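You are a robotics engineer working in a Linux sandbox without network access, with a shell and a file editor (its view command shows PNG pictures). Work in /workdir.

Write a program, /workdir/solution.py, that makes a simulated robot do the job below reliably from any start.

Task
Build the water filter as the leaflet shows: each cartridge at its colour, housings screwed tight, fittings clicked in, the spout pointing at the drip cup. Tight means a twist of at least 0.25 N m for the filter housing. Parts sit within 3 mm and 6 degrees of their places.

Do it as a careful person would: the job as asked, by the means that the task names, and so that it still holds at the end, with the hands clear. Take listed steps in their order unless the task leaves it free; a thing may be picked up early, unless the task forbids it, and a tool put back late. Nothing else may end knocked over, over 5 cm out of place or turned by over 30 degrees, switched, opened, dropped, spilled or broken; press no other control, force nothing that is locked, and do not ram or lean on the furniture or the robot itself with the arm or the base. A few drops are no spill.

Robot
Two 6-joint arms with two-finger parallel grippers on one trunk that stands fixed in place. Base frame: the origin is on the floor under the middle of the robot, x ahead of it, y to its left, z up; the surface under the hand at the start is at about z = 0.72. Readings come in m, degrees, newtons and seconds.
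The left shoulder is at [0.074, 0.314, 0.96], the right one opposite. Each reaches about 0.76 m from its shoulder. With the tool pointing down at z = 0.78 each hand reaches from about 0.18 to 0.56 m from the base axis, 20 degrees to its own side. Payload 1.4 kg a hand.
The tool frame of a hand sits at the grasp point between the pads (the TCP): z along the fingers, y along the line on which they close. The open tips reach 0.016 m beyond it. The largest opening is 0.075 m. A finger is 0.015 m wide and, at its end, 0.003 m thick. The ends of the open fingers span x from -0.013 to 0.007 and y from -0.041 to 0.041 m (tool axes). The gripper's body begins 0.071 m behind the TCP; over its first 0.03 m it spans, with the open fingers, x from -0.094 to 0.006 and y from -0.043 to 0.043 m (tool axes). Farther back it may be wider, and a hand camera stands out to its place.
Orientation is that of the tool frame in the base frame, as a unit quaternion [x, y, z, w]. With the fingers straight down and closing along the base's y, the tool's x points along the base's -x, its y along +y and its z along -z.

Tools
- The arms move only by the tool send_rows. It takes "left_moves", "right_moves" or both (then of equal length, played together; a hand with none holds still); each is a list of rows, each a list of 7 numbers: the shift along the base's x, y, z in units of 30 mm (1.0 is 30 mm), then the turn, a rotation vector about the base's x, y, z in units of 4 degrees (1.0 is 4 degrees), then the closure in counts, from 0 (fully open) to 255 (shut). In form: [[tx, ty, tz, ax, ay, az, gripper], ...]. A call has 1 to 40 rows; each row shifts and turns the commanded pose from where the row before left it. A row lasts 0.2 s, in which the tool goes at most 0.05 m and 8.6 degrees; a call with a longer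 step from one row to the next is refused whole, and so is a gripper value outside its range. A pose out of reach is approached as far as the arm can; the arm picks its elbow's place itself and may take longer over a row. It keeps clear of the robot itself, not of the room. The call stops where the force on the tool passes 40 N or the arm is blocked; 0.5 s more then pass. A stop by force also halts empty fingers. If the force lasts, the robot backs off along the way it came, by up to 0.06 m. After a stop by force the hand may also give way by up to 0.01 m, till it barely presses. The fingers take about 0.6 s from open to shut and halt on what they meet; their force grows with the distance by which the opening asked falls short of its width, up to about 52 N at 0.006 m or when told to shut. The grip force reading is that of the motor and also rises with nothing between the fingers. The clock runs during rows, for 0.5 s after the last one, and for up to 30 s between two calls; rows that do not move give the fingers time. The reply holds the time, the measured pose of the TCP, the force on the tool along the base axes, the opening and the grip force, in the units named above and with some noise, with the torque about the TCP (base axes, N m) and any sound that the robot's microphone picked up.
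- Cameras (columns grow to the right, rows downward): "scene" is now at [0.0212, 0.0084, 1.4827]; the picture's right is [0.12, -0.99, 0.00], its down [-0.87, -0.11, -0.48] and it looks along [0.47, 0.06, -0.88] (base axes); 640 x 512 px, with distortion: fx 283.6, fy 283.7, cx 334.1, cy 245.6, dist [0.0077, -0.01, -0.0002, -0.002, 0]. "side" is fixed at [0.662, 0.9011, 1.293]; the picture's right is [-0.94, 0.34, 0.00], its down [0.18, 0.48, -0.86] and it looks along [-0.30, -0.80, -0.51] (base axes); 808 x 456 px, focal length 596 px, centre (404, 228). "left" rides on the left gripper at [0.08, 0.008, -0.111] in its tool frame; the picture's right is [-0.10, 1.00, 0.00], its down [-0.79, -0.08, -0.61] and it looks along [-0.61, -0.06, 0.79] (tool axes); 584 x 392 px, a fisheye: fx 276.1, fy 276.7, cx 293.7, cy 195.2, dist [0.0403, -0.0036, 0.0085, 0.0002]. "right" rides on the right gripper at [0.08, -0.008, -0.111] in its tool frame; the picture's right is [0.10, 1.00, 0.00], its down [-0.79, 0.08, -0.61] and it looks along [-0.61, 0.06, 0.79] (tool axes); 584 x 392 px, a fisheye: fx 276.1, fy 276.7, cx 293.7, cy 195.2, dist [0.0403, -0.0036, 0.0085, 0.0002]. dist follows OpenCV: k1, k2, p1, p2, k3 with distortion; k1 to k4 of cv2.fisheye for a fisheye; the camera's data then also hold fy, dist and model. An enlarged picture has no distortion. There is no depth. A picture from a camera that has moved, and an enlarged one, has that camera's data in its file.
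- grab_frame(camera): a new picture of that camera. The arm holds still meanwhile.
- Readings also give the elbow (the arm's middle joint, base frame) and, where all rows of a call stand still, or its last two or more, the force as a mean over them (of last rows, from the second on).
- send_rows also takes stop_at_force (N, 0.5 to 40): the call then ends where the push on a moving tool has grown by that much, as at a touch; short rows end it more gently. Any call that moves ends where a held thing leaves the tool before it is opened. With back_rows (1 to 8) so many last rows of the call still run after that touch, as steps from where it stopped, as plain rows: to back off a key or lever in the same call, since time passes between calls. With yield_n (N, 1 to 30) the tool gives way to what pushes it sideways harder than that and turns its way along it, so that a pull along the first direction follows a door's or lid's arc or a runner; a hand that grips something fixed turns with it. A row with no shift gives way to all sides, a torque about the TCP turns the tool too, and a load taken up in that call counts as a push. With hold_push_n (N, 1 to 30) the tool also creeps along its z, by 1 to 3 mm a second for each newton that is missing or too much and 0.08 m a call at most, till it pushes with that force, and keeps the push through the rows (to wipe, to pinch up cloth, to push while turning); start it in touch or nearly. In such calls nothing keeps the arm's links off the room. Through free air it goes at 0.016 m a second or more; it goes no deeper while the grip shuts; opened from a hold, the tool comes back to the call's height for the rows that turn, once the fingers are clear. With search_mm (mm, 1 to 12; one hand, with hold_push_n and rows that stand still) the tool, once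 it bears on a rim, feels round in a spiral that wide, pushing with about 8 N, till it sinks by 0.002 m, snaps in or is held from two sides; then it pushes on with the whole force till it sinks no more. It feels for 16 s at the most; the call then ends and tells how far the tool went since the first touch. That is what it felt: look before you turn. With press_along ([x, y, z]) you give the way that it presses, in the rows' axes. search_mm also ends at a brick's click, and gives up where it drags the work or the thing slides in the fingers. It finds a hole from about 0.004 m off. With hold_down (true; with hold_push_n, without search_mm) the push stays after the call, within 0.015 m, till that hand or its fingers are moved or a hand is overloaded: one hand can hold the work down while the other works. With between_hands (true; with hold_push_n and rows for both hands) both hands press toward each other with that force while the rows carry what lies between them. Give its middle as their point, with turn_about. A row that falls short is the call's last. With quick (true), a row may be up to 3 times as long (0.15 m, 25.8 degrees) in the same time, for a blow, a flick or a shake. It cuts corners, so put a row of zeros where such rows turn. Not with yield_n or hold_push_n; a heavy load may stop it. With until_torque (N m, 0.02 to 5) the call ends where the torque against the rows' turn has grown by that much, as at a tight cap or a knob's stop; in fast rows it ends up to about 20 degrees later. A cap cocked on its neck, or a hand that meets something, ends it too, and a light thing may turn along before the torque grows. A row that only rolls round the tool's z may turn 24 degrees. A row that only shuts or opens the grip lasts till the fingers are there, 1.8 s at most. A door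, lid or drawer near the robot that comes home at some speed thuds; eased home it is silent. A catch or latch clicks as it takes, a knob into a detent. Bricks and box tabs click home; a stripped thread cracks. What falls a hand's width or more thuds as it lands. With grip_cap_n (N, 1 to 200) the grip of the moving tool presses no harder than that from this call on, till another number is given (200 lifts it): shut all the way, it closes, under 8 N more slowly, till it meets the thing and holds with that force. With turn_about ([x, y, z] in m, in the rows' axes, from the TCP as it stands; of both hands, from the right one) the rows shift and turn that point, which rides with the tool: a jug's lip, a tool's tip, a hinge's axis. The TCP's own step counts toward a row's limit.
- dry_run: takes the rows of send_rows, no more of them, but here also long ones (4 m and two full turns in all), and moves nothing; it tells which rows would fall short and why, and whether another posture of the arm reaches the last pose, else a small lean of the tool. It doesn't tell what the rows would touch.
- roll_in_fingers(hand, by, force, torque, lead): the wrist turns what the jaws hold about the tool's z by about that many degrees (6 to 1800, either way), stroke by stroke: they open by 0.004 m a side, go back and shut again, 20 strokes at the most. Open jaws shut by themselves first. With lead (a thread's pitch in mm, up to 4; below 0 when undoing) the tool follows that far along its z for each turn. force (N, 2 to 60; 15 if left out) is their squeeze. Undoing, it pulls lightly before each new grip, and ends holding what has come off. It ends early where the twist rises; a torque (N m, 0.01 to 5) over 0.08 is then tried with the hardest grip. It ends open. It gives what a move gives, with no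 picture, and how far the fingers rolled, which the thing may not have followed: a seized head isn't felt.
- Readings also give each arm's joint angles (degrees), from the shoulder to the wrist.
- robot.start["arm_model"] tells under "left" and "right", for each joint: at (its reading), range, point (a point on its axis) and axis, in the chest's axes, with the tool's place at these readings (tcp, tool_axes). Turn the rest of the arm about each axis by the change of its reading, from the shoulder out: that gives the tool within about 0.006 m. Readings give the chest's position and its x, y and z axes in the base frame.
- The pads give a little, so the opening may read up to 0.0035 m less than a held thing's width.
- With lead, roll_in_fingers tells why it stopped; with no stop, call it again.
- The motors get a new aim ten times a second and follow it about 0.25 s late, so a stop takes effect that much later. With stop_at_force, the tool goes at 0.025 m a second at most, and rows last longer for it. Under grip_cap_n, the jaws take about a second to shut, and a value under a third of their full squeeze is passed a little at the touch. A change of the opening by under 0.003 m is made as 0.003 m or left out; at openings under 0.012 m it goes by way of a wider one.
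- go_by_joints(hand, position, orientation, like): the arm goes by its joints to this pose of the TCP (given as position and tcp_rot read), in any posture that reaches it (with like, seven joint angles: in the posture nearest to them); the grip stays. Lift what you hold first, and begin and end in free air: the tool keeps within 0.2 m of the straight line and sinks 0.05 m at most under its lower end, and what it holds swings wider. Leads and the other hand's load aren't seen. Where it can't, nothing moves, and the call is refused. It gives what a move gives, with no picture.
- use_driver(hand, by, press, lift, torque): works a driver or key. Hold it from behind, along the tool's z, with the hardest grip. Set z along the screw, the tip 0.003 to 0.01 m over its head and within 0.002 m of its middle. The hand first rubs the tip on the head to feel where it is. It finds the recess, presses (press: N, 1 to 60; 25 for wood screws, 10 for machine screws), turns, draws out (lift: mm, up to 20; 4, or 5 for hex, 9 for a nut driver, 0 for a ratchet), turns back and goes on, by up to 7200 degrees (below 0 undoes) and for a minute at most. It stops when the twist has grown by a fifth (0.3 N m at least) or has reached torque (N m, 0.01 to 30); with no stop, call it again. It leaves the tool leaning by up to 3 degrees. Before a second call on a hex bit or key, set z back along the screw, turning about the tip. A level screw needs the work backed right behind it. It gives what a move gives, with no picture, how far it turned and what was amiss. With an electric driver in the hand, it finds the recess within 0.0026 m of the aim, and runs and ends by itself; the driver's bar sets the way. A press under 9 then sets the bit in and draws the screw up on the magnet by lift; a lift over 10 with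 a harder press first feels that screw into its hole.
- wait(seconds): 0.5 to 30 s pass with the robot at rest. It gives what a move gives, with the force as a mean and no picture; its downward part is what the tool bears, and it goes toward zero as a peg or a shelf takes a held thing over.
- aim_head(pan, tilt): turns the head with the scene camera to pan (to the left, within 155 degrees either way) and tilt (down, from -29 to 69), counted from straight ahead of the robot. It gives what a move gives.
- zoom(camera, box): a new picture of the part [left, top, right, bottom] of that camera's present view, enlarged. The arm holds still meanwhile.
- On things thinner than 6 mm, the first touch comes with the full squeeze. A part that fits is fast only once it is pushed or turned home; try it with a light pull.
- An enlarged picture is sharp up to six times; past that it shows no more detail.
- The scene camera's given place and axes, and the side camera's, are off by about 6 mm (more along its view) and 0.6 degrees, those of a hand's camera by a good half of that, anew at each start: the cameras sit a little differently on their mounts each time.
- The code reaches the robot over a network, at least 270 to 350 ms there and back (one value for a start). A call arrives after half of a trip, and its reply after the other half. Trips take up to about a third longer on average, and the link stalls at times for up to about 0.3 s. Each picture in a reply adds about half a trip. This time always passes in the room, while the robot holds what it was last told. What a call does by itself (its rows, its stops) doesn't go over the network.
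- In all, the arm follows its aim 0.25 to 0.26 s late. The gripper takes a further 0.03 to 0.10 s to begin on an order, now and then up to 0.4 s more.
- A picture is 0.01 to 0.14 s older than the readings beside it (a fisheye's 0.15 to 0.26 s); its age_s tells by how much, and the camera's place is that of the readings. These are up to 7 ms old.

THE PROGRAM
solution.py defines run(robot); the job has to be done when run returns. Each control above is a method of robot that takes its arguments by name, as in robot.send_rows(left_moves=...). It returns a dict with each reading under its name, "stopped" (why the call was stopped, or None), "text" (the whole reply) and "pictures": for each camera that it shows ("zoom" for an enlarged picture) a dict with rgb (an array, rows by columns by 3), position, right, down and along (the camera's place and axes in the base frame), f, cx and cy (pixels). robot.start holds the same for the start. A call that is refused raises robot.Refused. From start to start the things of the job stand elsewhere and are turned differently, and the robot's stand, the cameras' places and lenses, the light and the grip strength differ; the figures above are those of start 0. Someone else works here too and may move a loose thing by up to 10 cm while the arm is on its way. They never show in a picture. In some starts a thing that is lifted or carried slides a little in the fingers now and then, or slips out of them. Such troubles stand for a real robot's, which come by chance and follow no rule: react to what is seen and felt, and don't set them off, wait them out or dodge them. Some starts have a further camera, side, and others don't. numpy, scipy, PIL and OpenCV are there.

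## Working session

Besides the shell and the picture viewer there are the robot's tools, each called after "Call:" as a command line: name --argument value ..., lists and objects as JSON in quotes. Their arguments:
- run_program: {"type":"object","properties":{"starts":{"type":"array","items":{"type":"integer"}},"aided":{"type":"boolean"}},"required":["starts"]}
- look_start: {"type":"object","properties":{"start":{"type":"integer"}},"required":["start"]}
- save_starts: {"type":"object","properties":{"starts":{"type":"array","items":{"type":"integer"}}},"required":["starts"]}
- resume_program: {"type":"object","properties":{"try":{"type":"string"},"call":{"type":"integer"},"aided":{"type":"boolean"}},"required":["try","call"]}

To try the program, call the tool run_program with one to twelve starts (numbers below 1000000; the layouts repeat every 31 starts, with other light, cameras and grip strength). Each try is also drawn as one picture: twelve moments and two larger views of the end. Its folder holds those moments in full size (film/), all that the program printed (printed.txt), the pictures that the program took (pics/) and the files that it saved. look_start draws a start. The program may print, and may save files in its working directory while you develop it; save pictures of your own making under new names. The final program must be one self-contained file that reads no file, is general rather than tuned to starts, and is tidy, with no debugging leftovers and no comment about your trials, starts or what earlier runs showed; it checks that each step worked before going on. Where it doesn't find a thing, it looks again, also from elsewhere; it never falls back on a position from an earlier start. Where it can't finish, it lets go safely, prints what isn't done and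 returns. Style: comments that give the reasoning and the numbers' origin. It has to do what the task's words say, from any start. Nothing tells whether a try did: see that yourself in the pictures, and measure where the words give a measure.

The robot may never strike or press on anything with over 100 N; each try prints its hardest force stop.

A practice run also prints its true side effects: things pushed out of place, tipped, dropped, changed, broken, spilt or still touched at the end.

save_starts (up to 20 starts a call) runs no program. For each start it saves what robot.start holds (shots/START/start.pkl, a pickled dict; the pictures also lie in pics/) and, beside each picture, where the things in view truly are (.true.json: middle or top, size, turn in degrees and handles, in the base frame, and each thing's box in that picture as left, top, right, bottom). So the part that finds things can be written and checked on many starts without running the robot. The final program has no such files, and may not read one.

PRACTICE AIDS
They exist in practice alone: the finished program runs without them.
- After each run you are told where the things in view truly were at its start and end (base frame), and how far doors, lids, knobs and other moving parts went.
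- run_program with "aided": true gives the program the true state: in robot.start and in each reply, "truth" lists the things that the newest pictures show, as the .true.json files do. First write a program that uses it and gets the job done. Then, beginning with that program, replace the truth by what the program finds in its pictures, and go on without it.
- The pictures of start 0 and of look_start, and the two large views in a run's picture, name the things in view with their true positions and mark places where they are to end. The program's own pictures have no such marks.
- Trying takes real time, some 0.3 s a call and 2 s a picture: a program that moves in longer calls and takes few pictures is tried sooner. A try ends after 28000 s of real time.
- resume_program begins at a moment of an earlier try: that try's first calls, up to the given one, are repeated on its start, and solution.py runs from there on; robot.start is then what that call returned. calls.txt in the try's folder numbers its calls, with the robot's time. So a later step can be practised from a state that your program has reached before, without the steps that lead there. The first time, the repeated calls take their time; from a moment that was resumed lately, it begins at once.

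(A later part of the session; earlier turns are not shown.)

```bash
cd /workdir && cat src/e_arm.py src/f_world.py
```

```text
from d_shapes import *

# ----------------------------------------------------------------------------------------------
# One arm: its calibration, its camera and its motion
# ----------------------------------------------------------------------------------------------
OPEN = 0.075
SHUT = 1 * MM       # under this opening there is nothing between the fingers
SPARE = 14 * MM     # the fingers come and go this much wider than the thing
ROW = np.repeat([30 * MM, 4 * DEG], 3)      # the units of a row
# Corners of a finger (tool frame, mm, y from its pad), to blank it out of pictures.
FINGER = np.array([[6, 0, 17], [-8, 0, 17], [6, 4, 17], [-8, 4, 17], [-39, 0, -19], [9, 0, -54], [9, 21, -44],
                   [-60, 0, -40], [-50, 20, -42]])
# How far a joint's aim must lead it before it moves; the shoulder's grows with the weight on it.
DEAD_BAND = np.array([0.22, 0.45, 0.55, 0.55, 0.5, 0.45]) * DEG
DEAD_BAND_PER_NM = np.array([0, 0.05, 0.02, 0, 0, 0]) * DEG
QUIET = np.array([1, -1, 1, -1, -1, 1])     # joints that swing this way together hardly move the tool
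STIFFNESS = np.array([80, 80, 80, 20, 10, 10.0])    # N m for a radian of lead
DOWN = -np.eye(6)[2]                        # a push of 1 N, as a force and a torque
# What the readings miss, with the size to expect: joint offsets, sag per N m, gear play, the place
# of the arm's foot, and the place of the hand on the wrist.
OFFSET, SAG, PLAY, FOOT, WRIST = (slice(6 * k, 6 * k + 6) for k in range(5))
ERROR_MEAN = np.r_[np.zeros(6), [0, .05, .03, .25, .3, .05], [.2, .05, .03, .04, .09, .05], np.zeros(12)] * DEG
ERROR_SIZE = np.r_[np.array([1, .7, 1, 2, 2, 2, .01, .04, .15, .25, .3, .2] + [.04] * 6) * DEG,
                   [4 * MM] * 3, [.7 * DEG] * 3, [.7 * MM] * 3, [.3 * DEG] * 3]


class Trouble(Exception):
    """A step did not work. The hands are emptied, lost things are looked for, and it is tried again."""


def camera_pose(picture):
    axes = np.array([picture["right"], picture["down"], picture["along"]]).T
    return pose(Rotation.from_matrix(axes).as_matrix(), picture["position"])


def about(point, origin):
    """Matrix that restates a nudge about `origin` as a nudge about `point`."""
    M = np.eye(6)
    M[:3, 3:] = -skew(point - origin)
    return M


class Arm:
    """Poses are true ones in the room unless they are called nominal; q are the motors' angles."""

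    def __init__(self, robot, hand):
        self.robot, self.hand = robot, hand
        start = robot.start
        model = start["arm_model"][hand]
        tool = pose(Rotation.from_matrix(np.array(model["tool_axes"]).T).as_matrix(),
                    np.add(model["tcp"], start["chest position"]))
        self.lens = {k: start["pictures"][hand][k] for k in ("f", "fy", "cx", "cy", "dist")}
        self.frame = np.array(start["pictures"][hand]["rgb"].shape[1::-1])
        self.nominal_mount = inv(tool) @ camera_pose(start["pictures"][hand])
        self.mount = self.nominal_mount         # the camera in the tool frame
        self.error, self.error_cov = ERROR_MEAN.copy(), np.diag(ERROR_SIZE ** 2)
        self.aim = backward(hand, tool)
        self.closure = 0.0
        self.side = np.zeros(6)         # the side of its play that each gear rests on
        self.q = self.aim
        # The lead that holds the arm in place: six steady parts, and the weight in the hand (N).
        self.bias, self.bias_cov = np.zeros(7), np.diag(np.r_[[0.15 * DEG] * 6, 0] ** 2)
        self.clicked = False        # whether a catch has been heard since the last thing was taken
        self.held, self.in_hand = None, np.eye(4)       # the thing in the fingers, in the tool frame
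        self.width = OPEN - SPARE                       # how wide it is there
        self.read(start)

    # ---- what the readings say

    def read(self, reply):
        """Takes in a reply. The joint readings are coarse, so the tool's pose refines them."""
        hand, s = self.hand, SIDE[self.hand]
        a = reply[hand + "_joint angles"]
        q = np.array([-s * a[0], a[1], a[3] - 90, a[4], s * (a[5] - 90), -s * a[6]]) * DEG
        T = pose(Rotation.from_quat(reply[hand + "_tcp_rot"]).as_matrix(), reply[hand + "_position"])
        weights = 1 / np.r_[[0.1 * MM] * 3, [0.06 * DEG] * 3, [0.04 * DEG] * 6]
        rows = np.vstack([jacobian(hand, q, T[:3, 3]), np.eye(6)]) * weights[:, None]
        q += np.linalg.lstsq(rows, np.r_[difference(T, forward(hand, q)), np.zeros(6)] * weights)[0]
        self.side = np.clip(self.side - (q - self.q) / (0.25 * DEG), -1, 1)
        self.q, self.angles = q, a
        self.clicked |= any(sound in str(reply.get("heard")) for sound in ("snap", "click"))
        self.force = np.array(reply[hand + "_force"])
        self.torque = np.array(reply[hand + "_ft_torque"])
        self.opening = reply[hand + "_opening"]
        self.squeeze = reply[hand + "_finger_force"]

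    def slack(self, q, side):
        """How far each link stands from its motor."""
        e = self.error
        return e[OFFSET] + e[SAG] * weight_torques(self.hand, q) + e[PLAY] * side

    @property
    def foot(self):
        there = pose(None, waist(self.hand))
        return nudged(there, self.error[FOOT]) @ inv(there)

    @property
    def wrist(self):
        return nudged(np.eye(4), self.error[WRIST])

    def tcp_at(self, q, side=0):
        return self.foot @ forward(self.hand, q + self.slack(q, side)) @ self.wrist

    @property
    def tcp(self):
        return self.tcp_at(self.q, self.side)

    def links_for(self, T):
        return backward(self.hand, inv(self.foot) @ T @ inv(self.wrist))

    @property
    def usual_slack(self):
        return self.slack(np.array([0, 20, 0, 50, 0, 0]) * DEG, 0)

    def joints_for(self, T):
        """Motor angles for a stack of poses, good to a few tenths of a degree."""
        return self.links_for(T) - self.usual_slack

    def exact_joints_for(self, T, side=0):
        links = self.links_for(T)
        return links - self.slack(links - self.error[OFFSET], side)

    def error_jacobian(self, q, side, point):
        """Nudge about a point that each error gives to what the hand sees."""
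        links = q + self.slack(q, side)
        J = jacobian(self.hand, links, apply(inv(self.foot), point))
        T = self.foot @ forward(self.hand, links)
        return np.hstack([J, J * weight_torques(self.hand, q), J * side, about(point, waist(self.hand)),
                          about(point, T[:3, 3]) @ np.kron(np.eye(2), T[:3, :3])])

    def doubt(self, point):
        """Covariance of where this hand's camera sees a thing at a point."""
        J = self.error_jacobian(self.q, self.side, point)
        M = about(point, self.tcp[:3, 3])
        return J @ self.error_cov @ J.T + M @ spread(0.5 * MM, 0.15 * DEG) @ M.T

    # ---- the camera

    def window(self, points):
        """The box of the fisheye picture whose enlargement covers the points."""
        c = apply(inv(self.tcp @ self.mount), points)
        xy = np.clip(c[:, :2] / np.maximum(c[:, 2:], 0.02), -1.7, 1.7)
        low, high = xy.min(0), xy.max(0)
        middle, half = (low + high) / 2, max((high - low).max() / 2, 0.18)
        lens = self.lens
        K = np.array([[lens["f"], 0, lens["cx"]], [0, lens["fy"], lens["cy"]], [0, 0, 1]])
        dist = np.array(lens["dist"], float)
        # The enlargement is the square round the undistorted box, so a flat box sets it. One that
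        # is held back by the picture's edge is widened until the square takes everything in.
        for _ in range(12):
            ends = cv2.fisheye.distortPoints(np.array([[middle - [half, 0], middle + [half, 0]]]), K, dist)[0]
            left, right = np.clip(ends[:, 0], [0, 40], [self.frame[0] - 40, self.frame[0]])
            row = np.clip(ends[:, 1].mean(), 10, self.frame[1] - 10)
            got = cv2.fisheye.undistortPoints(np.array([[[left, row], [right, row]]]), K, dist)[0]
            if got[:, 1].mean() - (got[1, 0] - got[0, 0]) / 2 < low[1] + 0.02:
                break
            half *= 1.1
        return [float(v) for v in (left, row - 10, right, row + 10)]

    def shoot(self, points):
        """An enlarged picture that takes in the points."""
        picture = self.robot.zoom(camera=self.hand, box=self.window(points))["pictures"]["zoom"]
        q = backward(self.hand, camera_pose(picture) @ inv(self.nominal_mount))
        view = View(picture, self.tcp_at(q, self.side) @ self.mount)
        view.q, view.side = q, self.side
        for k in (1, -1):
            corners = (FINGER * [1, k, 1] + Y * k * self.opening / 2 / MM) * MM
            pixels = view.project(apply(view.T @ inv(self.mount), corners))
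            cv2.fillConvexPoly(view.free, cv2.convexHull(pixels.astype(np.int32)), 0)
        view.free = cv2.erode(view.free, np.ones((7, 7), np.uint8))
        return view

    def find_fingers(self):
        """Where the camera sits on the hand, from a picture of the open fingers."""
        view = self.shoot(apply(self.tcp, [[0, -.065, -.03], [0, .065, -.03], [0, 0, .025]]))
        view.free[:] = 1
        tcp = view.T @ inv(self.nominal_mount)
        M = about(tcp[:3, 3], view.eye)
        found = fit(view, finger_shape(self.opening), tcp, M @ spread(3.5 * MM, 0.4 * DEG) @ M.T)
        if found.support > 0.75:
            self.mount = inv(found.T) @ view.T
        return found.support > 0.75

    # ---- motion

    def agree(self):
        """Rows are steps from the pose last commanded, which is not reported, and is unknown at the start
        and after a stop of either arm. A move by joints to where the arm stands makes it known."""
        self.aim, T = self.q, forward(self.hand, self.q)
        with suppress(self.robot.Refused):
            self.read(self.robot.go_by_joints(hand=self.hand, position=T[:3, 3].tolist(), like=list(self.angles),
                                              orientation=Rotation.from_matrix(T[:3, :3]).as_quat().tolist()))

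    def send(self, aims, **options):
        """Sends the motors through a list of aims. Returns why it stopped early, if it did."""
        if not np.all(np.isfinite(aims)):
            raise Trouble("the pose is out of reach")
        path = [self.aim]
        for aim in np.clip(aims, LOW - DEG, HIGH + DEG):
            step = difference(forward(self.hand, aim), forward(self.hand, path[-1]))
            parts = int(max(norm(step[:3]) / 0.048, norm(step[3:]) / (8.2 * DEG))) + 1
            path += list(np.linspace(path[-1], aim, parts + 1)[1:])
        for first in range(0, len(path) - 1, 40):
            part = np.array(path[first:first + 41])
            T = forward(self.hand, part)
            rows = [[*(difference(b, a) / ROW).tolist(), self.closure] for a, b in zip(T, T[1:])]
            reply = self.robot.send_rows(**{self.hand + "_moves": rows}, **options)
            self.read(reply)
            self.aim = part[-1]
            if self.held and "left the tool" in str(reply["stopped"]):
                self.drop()
            if reply["stopped"] or "out of reach" in reply["text"]:
                self.agree()
                return reply["stopped"] or "the pose is out of reach"
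        return None

    def paced(self, corners, speed):
        """Aims along a joint path that starts and ends gently, at most `speed` (m/s) fast."""
        corners = np.array([self.aim] + list(corners))
        fine = np.concatenate([np.linspace(a, b, 12, endpoint=False) for a, b in zip(corners, corners[1:])]
                              + [corners[-1:]])
        T = forward(self.hand, fine)
        shift = np.linalg.norm(np.diff(T[:, :3, 3], axis=0), axis=1)
        turn = Rotation.from_matrix(T[1:, :3, :3] @ T[:-1, :3, :3].transpose(0, 2, 1)).magnitude()
        # A row lasts 0.2 s and may go 0.05 m and 8.6 degrees.
        rows = np.r_[0, np.cumsum(np.maximum(shift / (0.2 * speed), turn / min(7 * DEG, speed * 0.75)) + 1e-9)]
        steps = np.ones(int(np.ceil(rows[-1])) + (2 if rows[-1] > 2 else 0))
        if len(steps) > 4:
            steps[[0, 1, -2, -1]] = 0.33, 0.67, 0.67, 0.33
        marks = np.cumsum(steps) / steps.sum() * rows[-1]
        return np.stack([np.interp(marks, rows, fine[:, j]) for j in range(6)], 1)

    def dead_band(self, q):
        return DEAD_BAND + DEAD_BAND_PER_NM * np.abs(weight_torques(self.hand, q))

    def lead_for(self, q, wrench, point=None):
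        """The lead with which the joints exert a force and a torque at a point (the TCP if none)."""
        point = forward(self.hand, q)[:3, 3] if point is None else point
        return jacobian(self.hand, q, point).T @ wrench / STIFFNESS

    def bias_rows(self, q):
        return np.column_stack([np.eye(6), self.lead_for(q, -DOWN)])

    def follow(self, corners, speed=0.18, **options):
        """Goes through joint angles, each aim led by the friction that its joint has to overcome."""
        aims, before = [], self.q
        lead = self.aim - self.q - self.bias_rows(before) @ self.bias
        for q in corners:
            way = q - before
            lead = lead + (np.sign(way) * self.dead_band(q) - lead) * np.clip(np.abs(way) / (0.15 * DEG), 0, 1)
            aims += [p + lead + self.bias_rows(p) @ self.bias for p in ([q] if aims else [before, q])]
            before = q
        return self.send(self.paced(aims, speed), **options)

    def shake(self, path, **options):
        """Goes through poses, one a row, while the aims swing across the dead band and then die away.

        Friction would stop the tool up to 8 mm short; shaken, it lands within 1 mm, and a part that
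        is held slips into its hole from about 2 mm off."""
        joints = [self.exact_joints_for(T) for T in path]
        sizes = [2.5] * len(joints) + [2, 1.6, 1.3, 1, 0.5, 0]
        joints += joints[-1:] * 6
        swing = self.dead_band(self.q) * QUIET
        stopped = self.send([q + self.bias_rows(q) @ self.bias + swing * size * (-1) ** (len(sizes) - k)
                             for k, (q, size) in enumerate(zip(joints, sizes))], **options)
        self.side = np.zeros(6)
        return stopped

    def ease_to(self, T, pace=4 * MM):
        """A shaken move along a straight line, by `pace` a row."""
        start = self.tcp
        d = difference(T, start)
        n = int(np.clip(max(norm(d[:3]) / pace, norm(d[3:]) / (2 * DEG)), 2, 30))
        return self.shake([nudged(start, d * min(k / n, 1)) for k in range(1, n + 3)])

    def land(self, T):
        """Eases to a pose in free air and learns the bias from where that ends (a Kalman step)."""
        stopped = self.ease_to(T)
        H, P = self.bias_rows(self.q), self.bias_cov + np.diag(np.r_[[0.05 * DEG] * 6, 0] ** 2)
        gain = P @ H.T @ inv(H @ P @ H.T + np.eye(6) * (0.12 * DEG) ** 2)
        miss = self.exact_joints_for(T) - self.q
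        bias = self.bias + gain @ miss
        if not stopped and np.abs(miss).max() < 2 * DEG and np.abs(bias[:6]).max() < 0.9 * DEG:  # more is a touch
            self.bias, self.bias_cov = bias, P - gain @ H @ P
        return stopped

    def exert(self, wrench, point):
        """Bears on what the hand holds with a force and a torque at a point of the tool frame. The
        joints are shaken, so that friction neither takes it up nor shows in the readings."""
        aim = self.q + self.bias_rows(self.q) @ self.bias
        aim += self.lead_for(self.q, wrench, apply(forward(self.hand, self.q), point))
        swing = self.dead_band(self.q) * QUIET
        return self.send([aim + size * swing for size in (1.5, -1.5, 1.3, -1.1, 0.9, -0.5, 0, 0, 0)])

    def relax(self):
        return self.send([self.q + self.bias_rows(self.q) @ self.bias] * 2)

    def hold(self, thing):
        """Notes that a thing is in the fingers now, or none."""
        self.held = thing
        self.bias[6], self.bias_cov[6], self.bias_cov[:, 6] = 0, 0, 0
        if thing:
            self.in_hand, self.clicked = inv(self.tcp) @ thing.T, False
            self.bias[6] = thing.kind.weight
            self.bias_cov[6, 6] = (0.1 + 0.5 * thing.kind.weight) ** 2

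    def drop(self):
        """Notes that the held thing has gone from the fingers, somewhere below them."""
        self.held.T, self.held.lost = self.tcp @ self.in_hand, True
        self.hold(None)

    def grip(self, width, **options):
        """Asks for an opening and waits for the fingers."""
        self.closure = float(np.clip(255 * (1 - width / OPEN), 0, 255))
        return self.send([self.aim], **options)


def calibrate(arm, sightings, base, base_free):
    """Fits the arm's errors so that all its sightings of the base agree. Returns the base's pose,
    which is fitted along (flat on the table) if it is free."""
    flat = -np.eye(6)[:, [0, 1, 5]] * base_free
    for _ in range(4):
        total = np.diag(np.r_[ERROR_SIZE, 0.1, 0.1, 0.5] ** -2.0)
        pull = np.r_[(ERROR_MEAN - arm.error) / ERROR_SIZE ** 2, np.zeros(3)]
        for q, side, seen, cov in sightings:
            tcp = arm.tcp_at(q, side)
            miss = difference(tcp @ arm.mount @ seen, base)
            J = np.hstack([arm.error_jacobian(q, side, base[:3, 3]), flat])
            M = about(base[:3, 3], tcp[:3, 3])
            weight = inv(cov + M @ spread(0.4 * MM, 0.1 * DEG) @ M.T)
            total += J.T @ weight @ J
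            pull -= J.T @ weight @ miss
        step = np.linalg.solve(total, pull)
        arm.error = arm.error + step[:-3]
        base = nudged(base, -flat @ step[-3:])
    arm.error_cov = inv(total)[:-3, :-3]
    return base
from e_arm import *
from scipy.sparse.csgraph import dijkstra

# ----------------------------------------------------------------------------------------------
# What stands where, and ways for an arm that keep clear of it
# ----------------------------------------------------------------------------------------------
# The hand as balls (tool frame, mm): centre, radius, and the gap to other things at which it starts
# to feel cramped. Fingertips are placed by sight; the body's shape and place are known less well.
FINGER_BALLS = np.array([[x, y, z, r, margin] for z, xs, y, r, margin in (
    (14.5, (-5.5, 3.5), 1.5, 1.5, 2), (6, (-12, -4, 4), 2.2, 2.2, 2.5), (-6, (-22, -10, 3), 4, 4, 3),
    (-21, (-33, -16, 1), 7, 7, 4), (-38, (-48, -26, -4), 12, 12, 5), (-57, (-84, -58, -32, -6), 14, 14, 6))
    for x in xs])
BODY_BALLS = np.array([[x, y, -72, 17, 7] for x in (-80, -45, -10) for y in (-31, 0, 31)]
                      + [[-44, 0, z, 31, 9] for z in (-105, -135, -165)]
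                      + [[-84, 0, -97, 18, 9], [5, 0, -127, 15, 8], [38, 0, -127, 14, 8], [83, -9, -124, 24, 8],
                         [83, 9, -124, 24, 8]])
# Balls of 40 mm on the links: the joint that carries each, and its place from there. The last is the
# motor that stands out from the wrist.
LINK_BALLS = [(j, share * LINKS[j]) for j, shares in ((1, [0.6]), (2, [0, 0.25, 0.5, 0.75]), (3, [0, 0.6]))
              for share in shares] + [(3, LINKS[3] + Z * 0.066)]
RADII, MARGINS = np.r_[FINGER_BALLS, FINGER_BALLS, BODY_BALLS, [[0, 0, 0, 40, 12]] * len(LINK_BALLS)][:, 3:].T * MM
# Things that stand about loose are known from afar only, so the gripper's body keeps further off them.
BERTHS = MARGINS + np.repeat([0, 6 * MM, 0], [2 * len(FINGER_BALLS), len(BODY_BALLS), len(LINK_BALLS)])
FAR = 0.09      # gaps wider than this are all the same


def balls(arm, q, opening):
    """The tool's poses and the centres of the arm's balls for a stack of motor angles."""
    T, places, frames = chain(arm.hand, q + arm.usual_slack)
    finger = FINGER_BALLS[:, :3] * MM + Y * np.broadcast_to(opening, len(q))[:, None, None] / 2
    body = np.broadcast_to(BODY_BALLS[:, :3] * MM, (len(q), len(BODY_BALLS), 3))
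    hand = np.concatenate([finger, finger * [1, -1, 1], body], 1) @ T[:, :3, :3].transpose(0, 2, 1)
    links = np.stack([places[:, j] + frames[:, j] @ place for j, place in LINK_BALLS], 1)
    return arm.foot @ T, apply(arm.foot, np.concatenate([hand + T[:, None, :3, 3], links], 1))


def joint_room(q):
    """How far the joints are from the ends of their ranges; negative if out of reach."""
    return np.nan_to_num(np.minimum(q - LOW, HIGH - q), nan=-1.0).min(-1)


class Thing:
    def __init__(self, kind, T, holder=None):
        self.kind, self.shape, self.T = kind, kind.shape, T
        self.holder = holder    # the thing that it rides on
        self.lost = False       # whether it has to be looked for

    @property
    def loose(self):
        return self.holder.loose if self.holder else self.kind not in (BASE, OBSTACLE)

    @property
    def centre(self):
        return apply(self.T, self.shape.centre)

    @property
    def corners(self):
        return apply(self.T, self.shape.corners)


def obstacle(low, high, T=np.eye(4)):
    """A plain box (m)."""
    shape = Shape()
    shape.box(np.divide(low, MM), np.divide(high, MM))
    thing = Thing(OBSTACLE, T)
    thing.shape = shape.close()
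    return thing


def upward(T):
    """The way by which open fingers leave a thing: up, as far as the plane of their pads allows."""
    return unit(Z - T[..., :3, 1] * T[..., 2:3, 1])


class World:
    def __init__(self):
        self.things = []
        self.screens = []       # parts of the room that can hide things
        self.sore = []          # arms and their postures in which the present step has gone wrong
        self.platform = obstacle((-0.1, -0.45, 0.79), (0.167, 0.45, 0.847))     # the robot's own
        # The table. Until the rest of the room has been seen, the arms keep over the tallest thing of
        # the job and well away from where walls and leaflet may be.
        self.room = [obstacle((-1, -1, 0), (2, 2, TABLE)), obstacle((0.1, -1, 0), (2, 2, 0.875)),
                     obstacle((-1, -1, 0), (2, -0.42, 2)),
                     obstacle((0, -1, 0), (1, 2, 1), pose(spin(1, 25 * DEG), [0.52, 0, TABLE]))]
        # Each arm waits folded up on its own side while the other works.
        self.idle = {hand: obstacle((0, 0.31 * -s - 0.08, 1.0), (0.33, 0.31 * -s + 0.08, 1.4))
                     for hand, s in SIDE.items()}

    def move(self, thing, T):
        """Gives a thing a new pose, along with what rides on it."""
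        change = T @ inv(thing.T)
        for other in self.things:
            if other.holder is thing:
                other.T = change @ other.T
        thing.T = T

    def of_kind(self, kind):
        return [thing for thing in self.things if thing.kind is kind]

    def others(self, thing):
        """Everything that may hide a thing or be in its way."""
        return [t for t in self.things + self.screens if t is not thing]

    def distances(self, points, things):
        flat = points.reshape(-1, 3)
        nearest = np.full(len(flat), FAR)
        x, y, z = np.ascontiguousarray(flat.T)
        for thing in things:
            corners = thing.corners
            low, high = corners.min(0) - FAR, corners.max(0) + FAR
            near = np.flatnonzero((z < high[2]) & (x > low[0]) & (x < high[0]) & (y > low[1]) & (y < high[1]))
            if len(near):
                nearest[near] = np.minimum(nearest[near], thing.shape.distance(apply(inv(thing.T), flat[near])))
        return nearest.reshape(points.shape[:-1])

    def ease(self, arm, q, opening):
        """Gaps round the arm and what it holds, in units of the gap that feels cramped: one row for
        each posture, one column for each ball."""
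        T, centres = balls(arm, q, opening)
        things = self.others(arm.held) + self.room + [self.idle[arm.hand]]
        ease = np.min([(self.distances(centres, group) - RADII) / cramped for group, cramped in (
            ([t for t in things if t.loose], BERTHS), ([t for t in things if not t.loose], MARGINS),
            ([self.platform], 15 * MM))], 0)      # the robot itself refuses to come much nearer than that
        if arm.held is None:
            return ease
        skin = arm.held.shape.skin
        skin = apply(arm.in_hand, skin[::len(skin) // 60 + 1, :3])
        load = self.distances(skin @ T[:, :3, :3].transpose(0, 2, 1) + T[:, None, :3, 3], things + [self.platform])
        return np.hstack([ease, load / (7 * MM)])

    def stance_costs(self, arm, T, opening, rise, lenient=False):
        """How awkward it is to bring the hand straight down by `rise` to each of a stack of poses. What
        was planned with a margin is checked leniently later, when things are measured a little off."""
        opening, rise = np.broadcast_to(opening, len(T)), np.broadcast_to(rise, len(T))
        q = np.stack([arm.joints_for(poses(T[:, :3, :3], T[:, :3, 3] + upward(T) * share * rise[:, None]))
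                      for share in (0, 0.5, 1)])
        room = joint_room(q).min(0)
        tilt = np.abs(T[:, 2, 1])       # of the line on which the fingers close
        least_room, least_tip, least_body = (0.1 * DEG, -1.4, -0.1) if lenient else (2.5 * DEG, 0, 0.3)
        cost = np.where((room > least_room) & (tilt < 0.66), np.exp(-np.abs(room) / (7 * DEG)) + tilt ** 2, np.inf)
        for posture in (posture for other, posture in self.sore if other is arm):
            cost += np.nan_to_num(0.8 * np.exp(-(np.linalg.norm(q[1] - posture, axis=1) / (25 * DEG)) ** 2))
        tips = np.r_[MARGINS < 3.5 * MM]
        for level, closing, weight in ((q[0], 0, 1), (q[2], 0, 0.3), (q[1], 0, 0.3), (q[0], SPARE - 2 * MM, 0)):
            live = np.flatnonzero(np.isfinite(cost))
            if len(live):
                ease = self.ease(arm, level[live], opening[live] - closing)[:, :len(tips)]
                tip, body = ease[:, tips].min(1), ease[:, ~tips].min(1)
                fits = (tip > least_tip) & (body > least_body)
                cost[live[fits]] += weight * (np.exp(-tip[fits]) + 3 * np.exp(-body[fits]))
                cost[live[~fits]] = np.inf
        return cost

    def route(self, arm, goal):
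        """Joint angles that lead to the goal, one straight leg after another; None if none is found.

        The legs of a random road map are checked only when the shortest way wants them."""
        draw = np.random.default_rng(1)
        levers = np.array([0.45, 0.45, 0.4, 0.25, 0.2, 0.1])
        ends = np.array([arm.q, goal])
        tight = self.ease(arm, ends, arm.opening).min(1)

        def leg_cost(a, b):
            span = norm((nodes[a] - nodes[b]) * levers)
            along = np.linspace(0, 1, int(span / 0.012) + 3)
            ease = self.ease(arm, nodes[a] + along[:, None] * (nodes[b] - nodes[a]), arm.opening).min(1)
            # A moving arm strays from its path, so it needs wide gaps, save where it starts and ends.
            needed = np.full(len(along), 1.6)
            for end, way in ((a, along), (b, 1 - along)):
                if end < 2:
                    needed = np.minimum(needed, tight[end] - 0.3 + way * span / 0.03)
            return np.inf if np.any(ease < needed) else 0.1 + span * (1 + 20 * np.exp(-ease).mean())

        for count in (20, 60, 150):
            raised = [arm.joints_for(shifted(T, Z * up - back * unit((T[:3, 3] - waist(arm.hand)) * [1, 1, 0])))
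                      for T in map(arm.tcp_at, ends) for up in (0.04, 0.09, 0.15) for back in (0, 0.4 * up, up)]
            blend = ends[0] + draw.uniform(0, 1, (8 * count, 1)) * (ends[1] - ends[0])
            blend += draw.normal([0, -10, 0, 0, 0, 0], np.sqrt(count) * np.array([3, 4, 4, 4, 3, 3]), blend.shape) * DEG
            nodes = np.vstack([raised, blend])
            nodes = nodes[joint_room(nodes) > 2 * DEG]
            nodes = np.vstack([ends, nodes[self.ease(arm, nodes, arm.opening).min(1) > 2.2][:count + 18]])
            costs = 0.1 + 1.8 * np.linalg.norm((nodes[:, None] - nodes) * levers, axis=2)  # as in free air
            checked = np.zeros(costs.shape, bool)
            while True:
                usable = np.isfinite(costs) & (checked | (checked.sum() < 800))
                total, before = dijkstra(np.where(usable, costs, 0), indices=1, return_predecessors=True)
                if not np.isfinite(total[0]):
                    break
                path = [0]
                while path[-1] != 1:
                    path.append(before[path[-1]])
                fresh = [leg for leg in zip(path, path[1:]) if not checked[leg]]
                if not fresh:
                    return nodes[path[1:]]
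                for a, b in fresh:
                    checked[a, b] = checked[b, a] = True
                    costs[a, b] = costs[b, a] = leg_cost(a, b)
        return None
```

```bash
cd /workdir && cat src/j_survey.py; cat dev/build.py; cat exp_ring.py; ls dev
```

```text
from i_hands import *

# ----------------------------------------------------------------------------------------------
# Getting to know the arms and the table, and finding things again
# ----------------------------------------------------------------------------------------------
# Postures whose pictures together cover the table, for the left arm and mirrored for the right one:
# x, y, z of the TCP, lean and bearing.
SURVEY = ((0.34, 0.10, 1.0, 15, -20), (0.24, 0.10, 0.98, 0, -20), (0.24, 0.30, 0.98, -10, 0),
          (0.35, 0.31, 1.0, 3, 12), (0.43, 0.30, 1.0, 20, 0), (0.44, 0.20, 1.02, 32, 10))
# What the leaflet lists, and what that stands in; tall things first, since they hide the others.
STOCK = [(kind, 1) for kind in CARTRIDGES[::-1]] + [(HOUSING, 3), (BLOCK, 1), (RING, 3), (CUP, 1), (DISC, 3), (GRID, 1),
                                                    (KNOB, 1), (NIPPLE, 1)]


def levels_of(kind):
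    return (RACK_TOP, 0) if kind is RING else (0,)


class Surveyor(Hands):
    def sweep(self, arm, postures=SURVEY, scatter=0.0):
        """Wide pictures from postures over the table."""
        s = SIDE[arm.hand]
        for posture in postures:
            x, y, z, lean, bearing = posture + scatter * self.draw.uniform(-1, 1, 5) * [0.05, 0.05, 0.01, 10, 25]
            q = arm.joints_for(pose(attitude(s * bearing * DEG, lean * DEG), [x, s * y, z]))
            if joint_room(q) > 0 and self.world.ease(arm, q[None], arm.opening).min() > 2:
                self.go(arm, q, 0.25)
                for left, right in ((-1.15, 0.05), (-0.05, 1.15)):
                    yield self.shoot(arm, apply(arm.tcp @ arm.mount, [[left, -0.95, 1], [right, 0.25, 1]]))

    def survey(self, scatter=0.0):
        arms = sorted(self.arms.values(), key=lambda arm: arm is not self.active)
        return [view for arm in arms for view in self.sweep(arm, scatter=scatter)]

    def wake(self):
        """Raises both arms and finds where each camera sits on its hand."""
        for arm in self.arms.values():
            arm.agree()
            done(arm.follow([waiting_posture(arm)]))
        for arm in self.arms.values():
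            for _ in range(3):
                if arm.find_fingers():
                    break
                self.look_from_elsewhere(np.array([0.35, 0.25 * SIDE[arm.hand], TABLE]), 0.1, 0.3, 0.4)

    def spot_base(self):
        """The base, by its blue label, as an arm that is not yet calibrated sees it."""
        for scatter in (0, 1, 1):
            for arm in self.arms.values():
                for q in self.viewpoints(arm, np.array([0.45, 0.02, TABLE]), 0.36, 0.46, 2 + scatter):
                    self.go(arm, q, 0.25)
                    view = self.shoot(arm, disc_round(np.array([0.45, 0.02, TABLE]), 0.22))
                    for group in filter(None, guesses(view, BASE)):
                        found = best_of(view, BASE.shape, group, arm.doubt(group[0][:3, 3]))
                        note("spot", found, found.T)
                        if found.support > 0.7 and found.share > 0.6:
                            return arm, [(view.q, view.side, inv(view.T) @ found.T, found.cov)]
        raise Trouble("the base is not found")

    def sight_base(self, arm, base, sightings):
        """Looks at the base from the eight postures that tell most about the arm's errors (each time
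        the one that adds most information). Returns where this arm takes the base to be."""
        middle = base[:3, 3] + Z * 0.03
        postures = list(self.viewpoints(arm, middle, 0.25, 0.45, 150))
        noise = np.repeat([0.6 * MM, 0.15 * DEG], 3)[:, None]
        gains = [J.T @ J for J in (arm.error_jacobian(q, 0, middle) / noise * ERROR_SIZE for q in postures)]
        known, chosen = np.eye(len(ERROR_SIZE)), []
        while len(sightings) < 8 and postures:
            while len(chosen) + len(sightings) < 8 and postures:
                k = int(np.argmax([np.linalg.slogdet(known + gain)[1] for gain in gains]))
                known += gains.pop(k)
                chosen.append(postures.pop(k))
            while chosen:
                self.go(arm, chosen.pop(int(np.argmin([norm(q - arm.q) for q in chosen]))), 0.25)
                view = self.shoot(arm, apply(base, BASE.shape.corners * 1.2))
                found = self.locate(view, Thing(BASE, base), 2 * arm.doubt(base[:3, 3]))
                note("cal", found, base)
                if found.support > 0.6 and found.share > 0.4:
                    sightings.append((view.q, view.side, inv(view.T) @ found.T, found.cov))
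                    base = calibrate(arm, sightings, base, True)
        return base

    def learn_arms(self):
        """Calibrates both arms on the base, which is taken to stand midway between their verdicts."""
        first, sightings = self.spot_base()
        seen = first.tcp @ first.mount @ sightings[0][2]
        base = calibrate(first, sightings, pose(spin(2, heading(seen[:3, 0])), [*seen[:2, 3], TABLE]) @ BASE.rests[0], True)
        records, verdicts = {arm: sightings if arm is first else [] for arm in self.arms.values()}, []
        for arm in sorted(records, key=lambda arm: arm is not first):
            base = self.sight_base(arm, base, records[arm])
            verdicts.append(base)
        base = nudged(verdicts[0], difference(verdicts[1], verdicts[0]) / 2)
        for arm, sightings in records.items():
            calibrate(arm, sightings, base, False)
        note("base at", base[:3, 3] / MM, heading(base[:3, 0]) / DEG, difference(*verdicts) / MM)
        self.base = Thing(BASE, base)
        self.world.things.append(self.base)

    def find_furniture(self, views):
        """The table's corner gives the walls and the neighbouring work place, which is kept clear of."""
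        world = self.world
        corners = [pose(None, [x, y, TABLE]) for x in np.arange(0.15, 0.24, 0.01) for y in np.arange(-0.58, -0.4, 0.01)]
        table = find_among(views, TABLE_TOP, world.things, corners, 0.05)
        if table is None:
            return False
        x, y, _ = table.T[:3, 3]
        boards = [pose(spin(2, turn * DEG), [x + dx, y + dy, TABLE]) @ LEAFLET.rests[0] for turn in (-5, -2, 1, 4)
                  for dx in np.arange(0.36, 0.425, 0.01) for dy in np.arange(0.45, 0.56, 0.015)]
        leaflet = find_among(views, LEAFLET, world.things, boards, 0.1)
        if leaflet is None:
            return False
        world.screens = [leaflet, Thing(LEAFLET, pose(None, [x + 0.385, y + 1.155, TABLE]) @ LEAFLET.rests[0]),
                         obstacle((0.15, 0.945, 0), (0.32, 2, 0.05), table.T)]
        world.room[1:] = [obstacle((-1, -1, 0), (2, y, 2)), obstacle((x + 0.58, -1, 0), (2, 2, 2)),
                          obstacle((0.05, 1.1, 0), (0.4, 2, 0.2), table.T)]
        return True

    def find_spout(self, views, known):
        for block in self.world.of_kind(BLOCK):
            spout = find_among(views, SPOUT, known, spout_stands(block, 72))
            if spout:
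                turn = heading((inv(block.T) @ spout.T)[:3, 0])
                return [Thing(SPOUT, block.T @ pose(spin(2, turn), Z * BLOCK_TOP * MM), block)]
        return []

    def take_stock(self):
        """Finds the furniture and all things, with more pictures from other places while any is missing."""
        world, views = self.world, []
        for scatter in (0, 1, 1):
            views += self.survey(scatter)
            for kind, count in STOCK:
                for _ in range(count):      # things that touch show as one patch, until one of them is known
                    lacking = count - len(world.of_kind(kind))
                    if lacking:
                        known = world.others(None)
                        found = find(views, kind, known, lacking, levels_of(kind))
                        world.things += found or (find(views, kind, known, lacking, (4, 12), True) if scatter else [])
            if not world.of_kind(SPOUT):
                world.things += self.find_spout(views, world.others(None))
            furnished = world.screens or self.find_furniture(views)
            missing = [kind.name for kind, count in STOCK + [(SPOUT, 1)] if len(world.of_kind(kind)) < count]
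            if furnished and not missing:
                break
        else:
            raise Trouble("not found: " + ", ".join(missing or ["the table's corner and the leaflet"]))
        rack = find_among(views, RACK, world.others(None), [
            pose(R, [*ring.T[:2, 3], TABLE]) for ring in world.of_kind(RING) for R in spin(2, headings(RACK, np.eye(4)))])
        world.things += [rack] if rack else []

    def likely_poses(self, thing):
        """Where a thing may be if it was only hidden, was never lifted or, if a ring, has fallen round a collar."""
        places = [thing.T, self.source[0]] if self.source else [thing.T]
        if thing.kind is RING:
            lies = [standing()] + [pose(spin(2, way * DEG) @ spin(0, tilt * DEG), Z * height * MM)
                                   for tilt, height in ((15, 9), (23, 11)) for way in range(0, 360, 30)]
            places += [self.base.T @ shifted(T, np.array([x, COLLAR_Y, DECK]) * MM) for x in COLLAR_X for T in lies]
        others = [t for t in self.world.of_kind(thing.kind) if t is not thing]
        return [T for T in places if all(norm((T - t.T)[:3, 3]) > 20 * MM for t in others)]

    def find_again(self, thing):
        """Looks round the place where a thing was last seen, and then over the whole table."""
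        views, spot, kind = [], np.r_[thing.centre[:2], TABLE + 0.02], thing.kind
        for stage in range(5):
            if stage < 3:
                views += [self.look_from_elsewhere(spot, 0.17)[1] for _ in range(2 - min(stage, 1))]
            else:
                views += self.survey(stage - 3)
            known = [t for t in self.world.others(thing) if t.holder is not thing and not t.lost]
            found = self.find_spout(views, known) if kind is SPOUT else find(views, kind, known, 1, levels_of(kind))
            found = found or [t for t in [find_among(views, kind, known, self.likely_poses(thing))] if t]
            if not found and kind is not SPOUT:
                found = find(views, kind, known, 1, (6, 20, 36, 50), True)
            if found:
                self.world.move(thing, min(found[0].T @ kind.turns, key=lambda T: norm(difference(T, thing.T)[3:])))
                thing.holder = found[0].holder or (thing.holder if norm(thing.centre[:2] - spot[:2]) < 5 * MM else None)
                thing.lost = False
                return
        raise Trouble("the %s is not found" % kind.name)
"""build.py [experiment.py|-] : concatenates src/*.py into solution.py; with an argument adds dev hooks, else strips notes"""
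import sys,glob,re,ast
parts=[]
for f in sorted(glob.glob('/workdir/src/*.py')):
    t=re.sub(r'^from [a-z]_\w+ import \*\n','',open(f).read(),flags=re.M).strip('\n')
    parts.append(t)
text='\n\n\n'.join(parts)+'\n'
if len(sys.argv)>1:
    text+='\n\n'+open('/workdir/dev/hooks.py').read()
    if sys.argv[1]!='-': text+='\n\n'+open(sys.argv[1]).read()
else:
    drop=set()
    for n in ast.walk(ast.parse(text)):
        if isinstance(n,ast.Expr) and isinstance(n.value,ast.Call) and getattr(n.value.func,'id','')=='note':
            drop|=set(range(n.lineno-1,n.end_lineno))
    text='\n'.join(l for i,l in enumerate(text.split('\n')) if i not in drop)
compile(text,'solution.py','exec')
open('/workdir/solution.py','w').write(text)
def run(robot):
    robot=Spy(robot);job=restore(robot,CK[START]);Spy.calls=0
    for a in job.arms.values(): a.read(robot.start);a.hold(None)
    for s in job.seats:
        if s.kind is RING: s.release=17.7*MM
    PRE(job)
    job.persist(job.advance)
    print(open('notes.txt').read())
__pycache__
aid.py
build.py
det.py
ed.py
errm.py
errm2.py
fitbase.py
fits.py
hooks.py
k.py
lay.py
mv.py
near.py
off.py
plan.py
plot.py
shapes1.py
sheet.py
top.py
util.py
why.py
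x1.py
x10.py
x11.py
x12.py
x13.py
x14.py
x2.py
x20.py
x21.py
x22.py
x23.py
x24.py
x3.py
x30.py
x31.py
x32.py
x33.py
x4.py
x5.py
x6.py
x7.py
x8.py
x9.py
```

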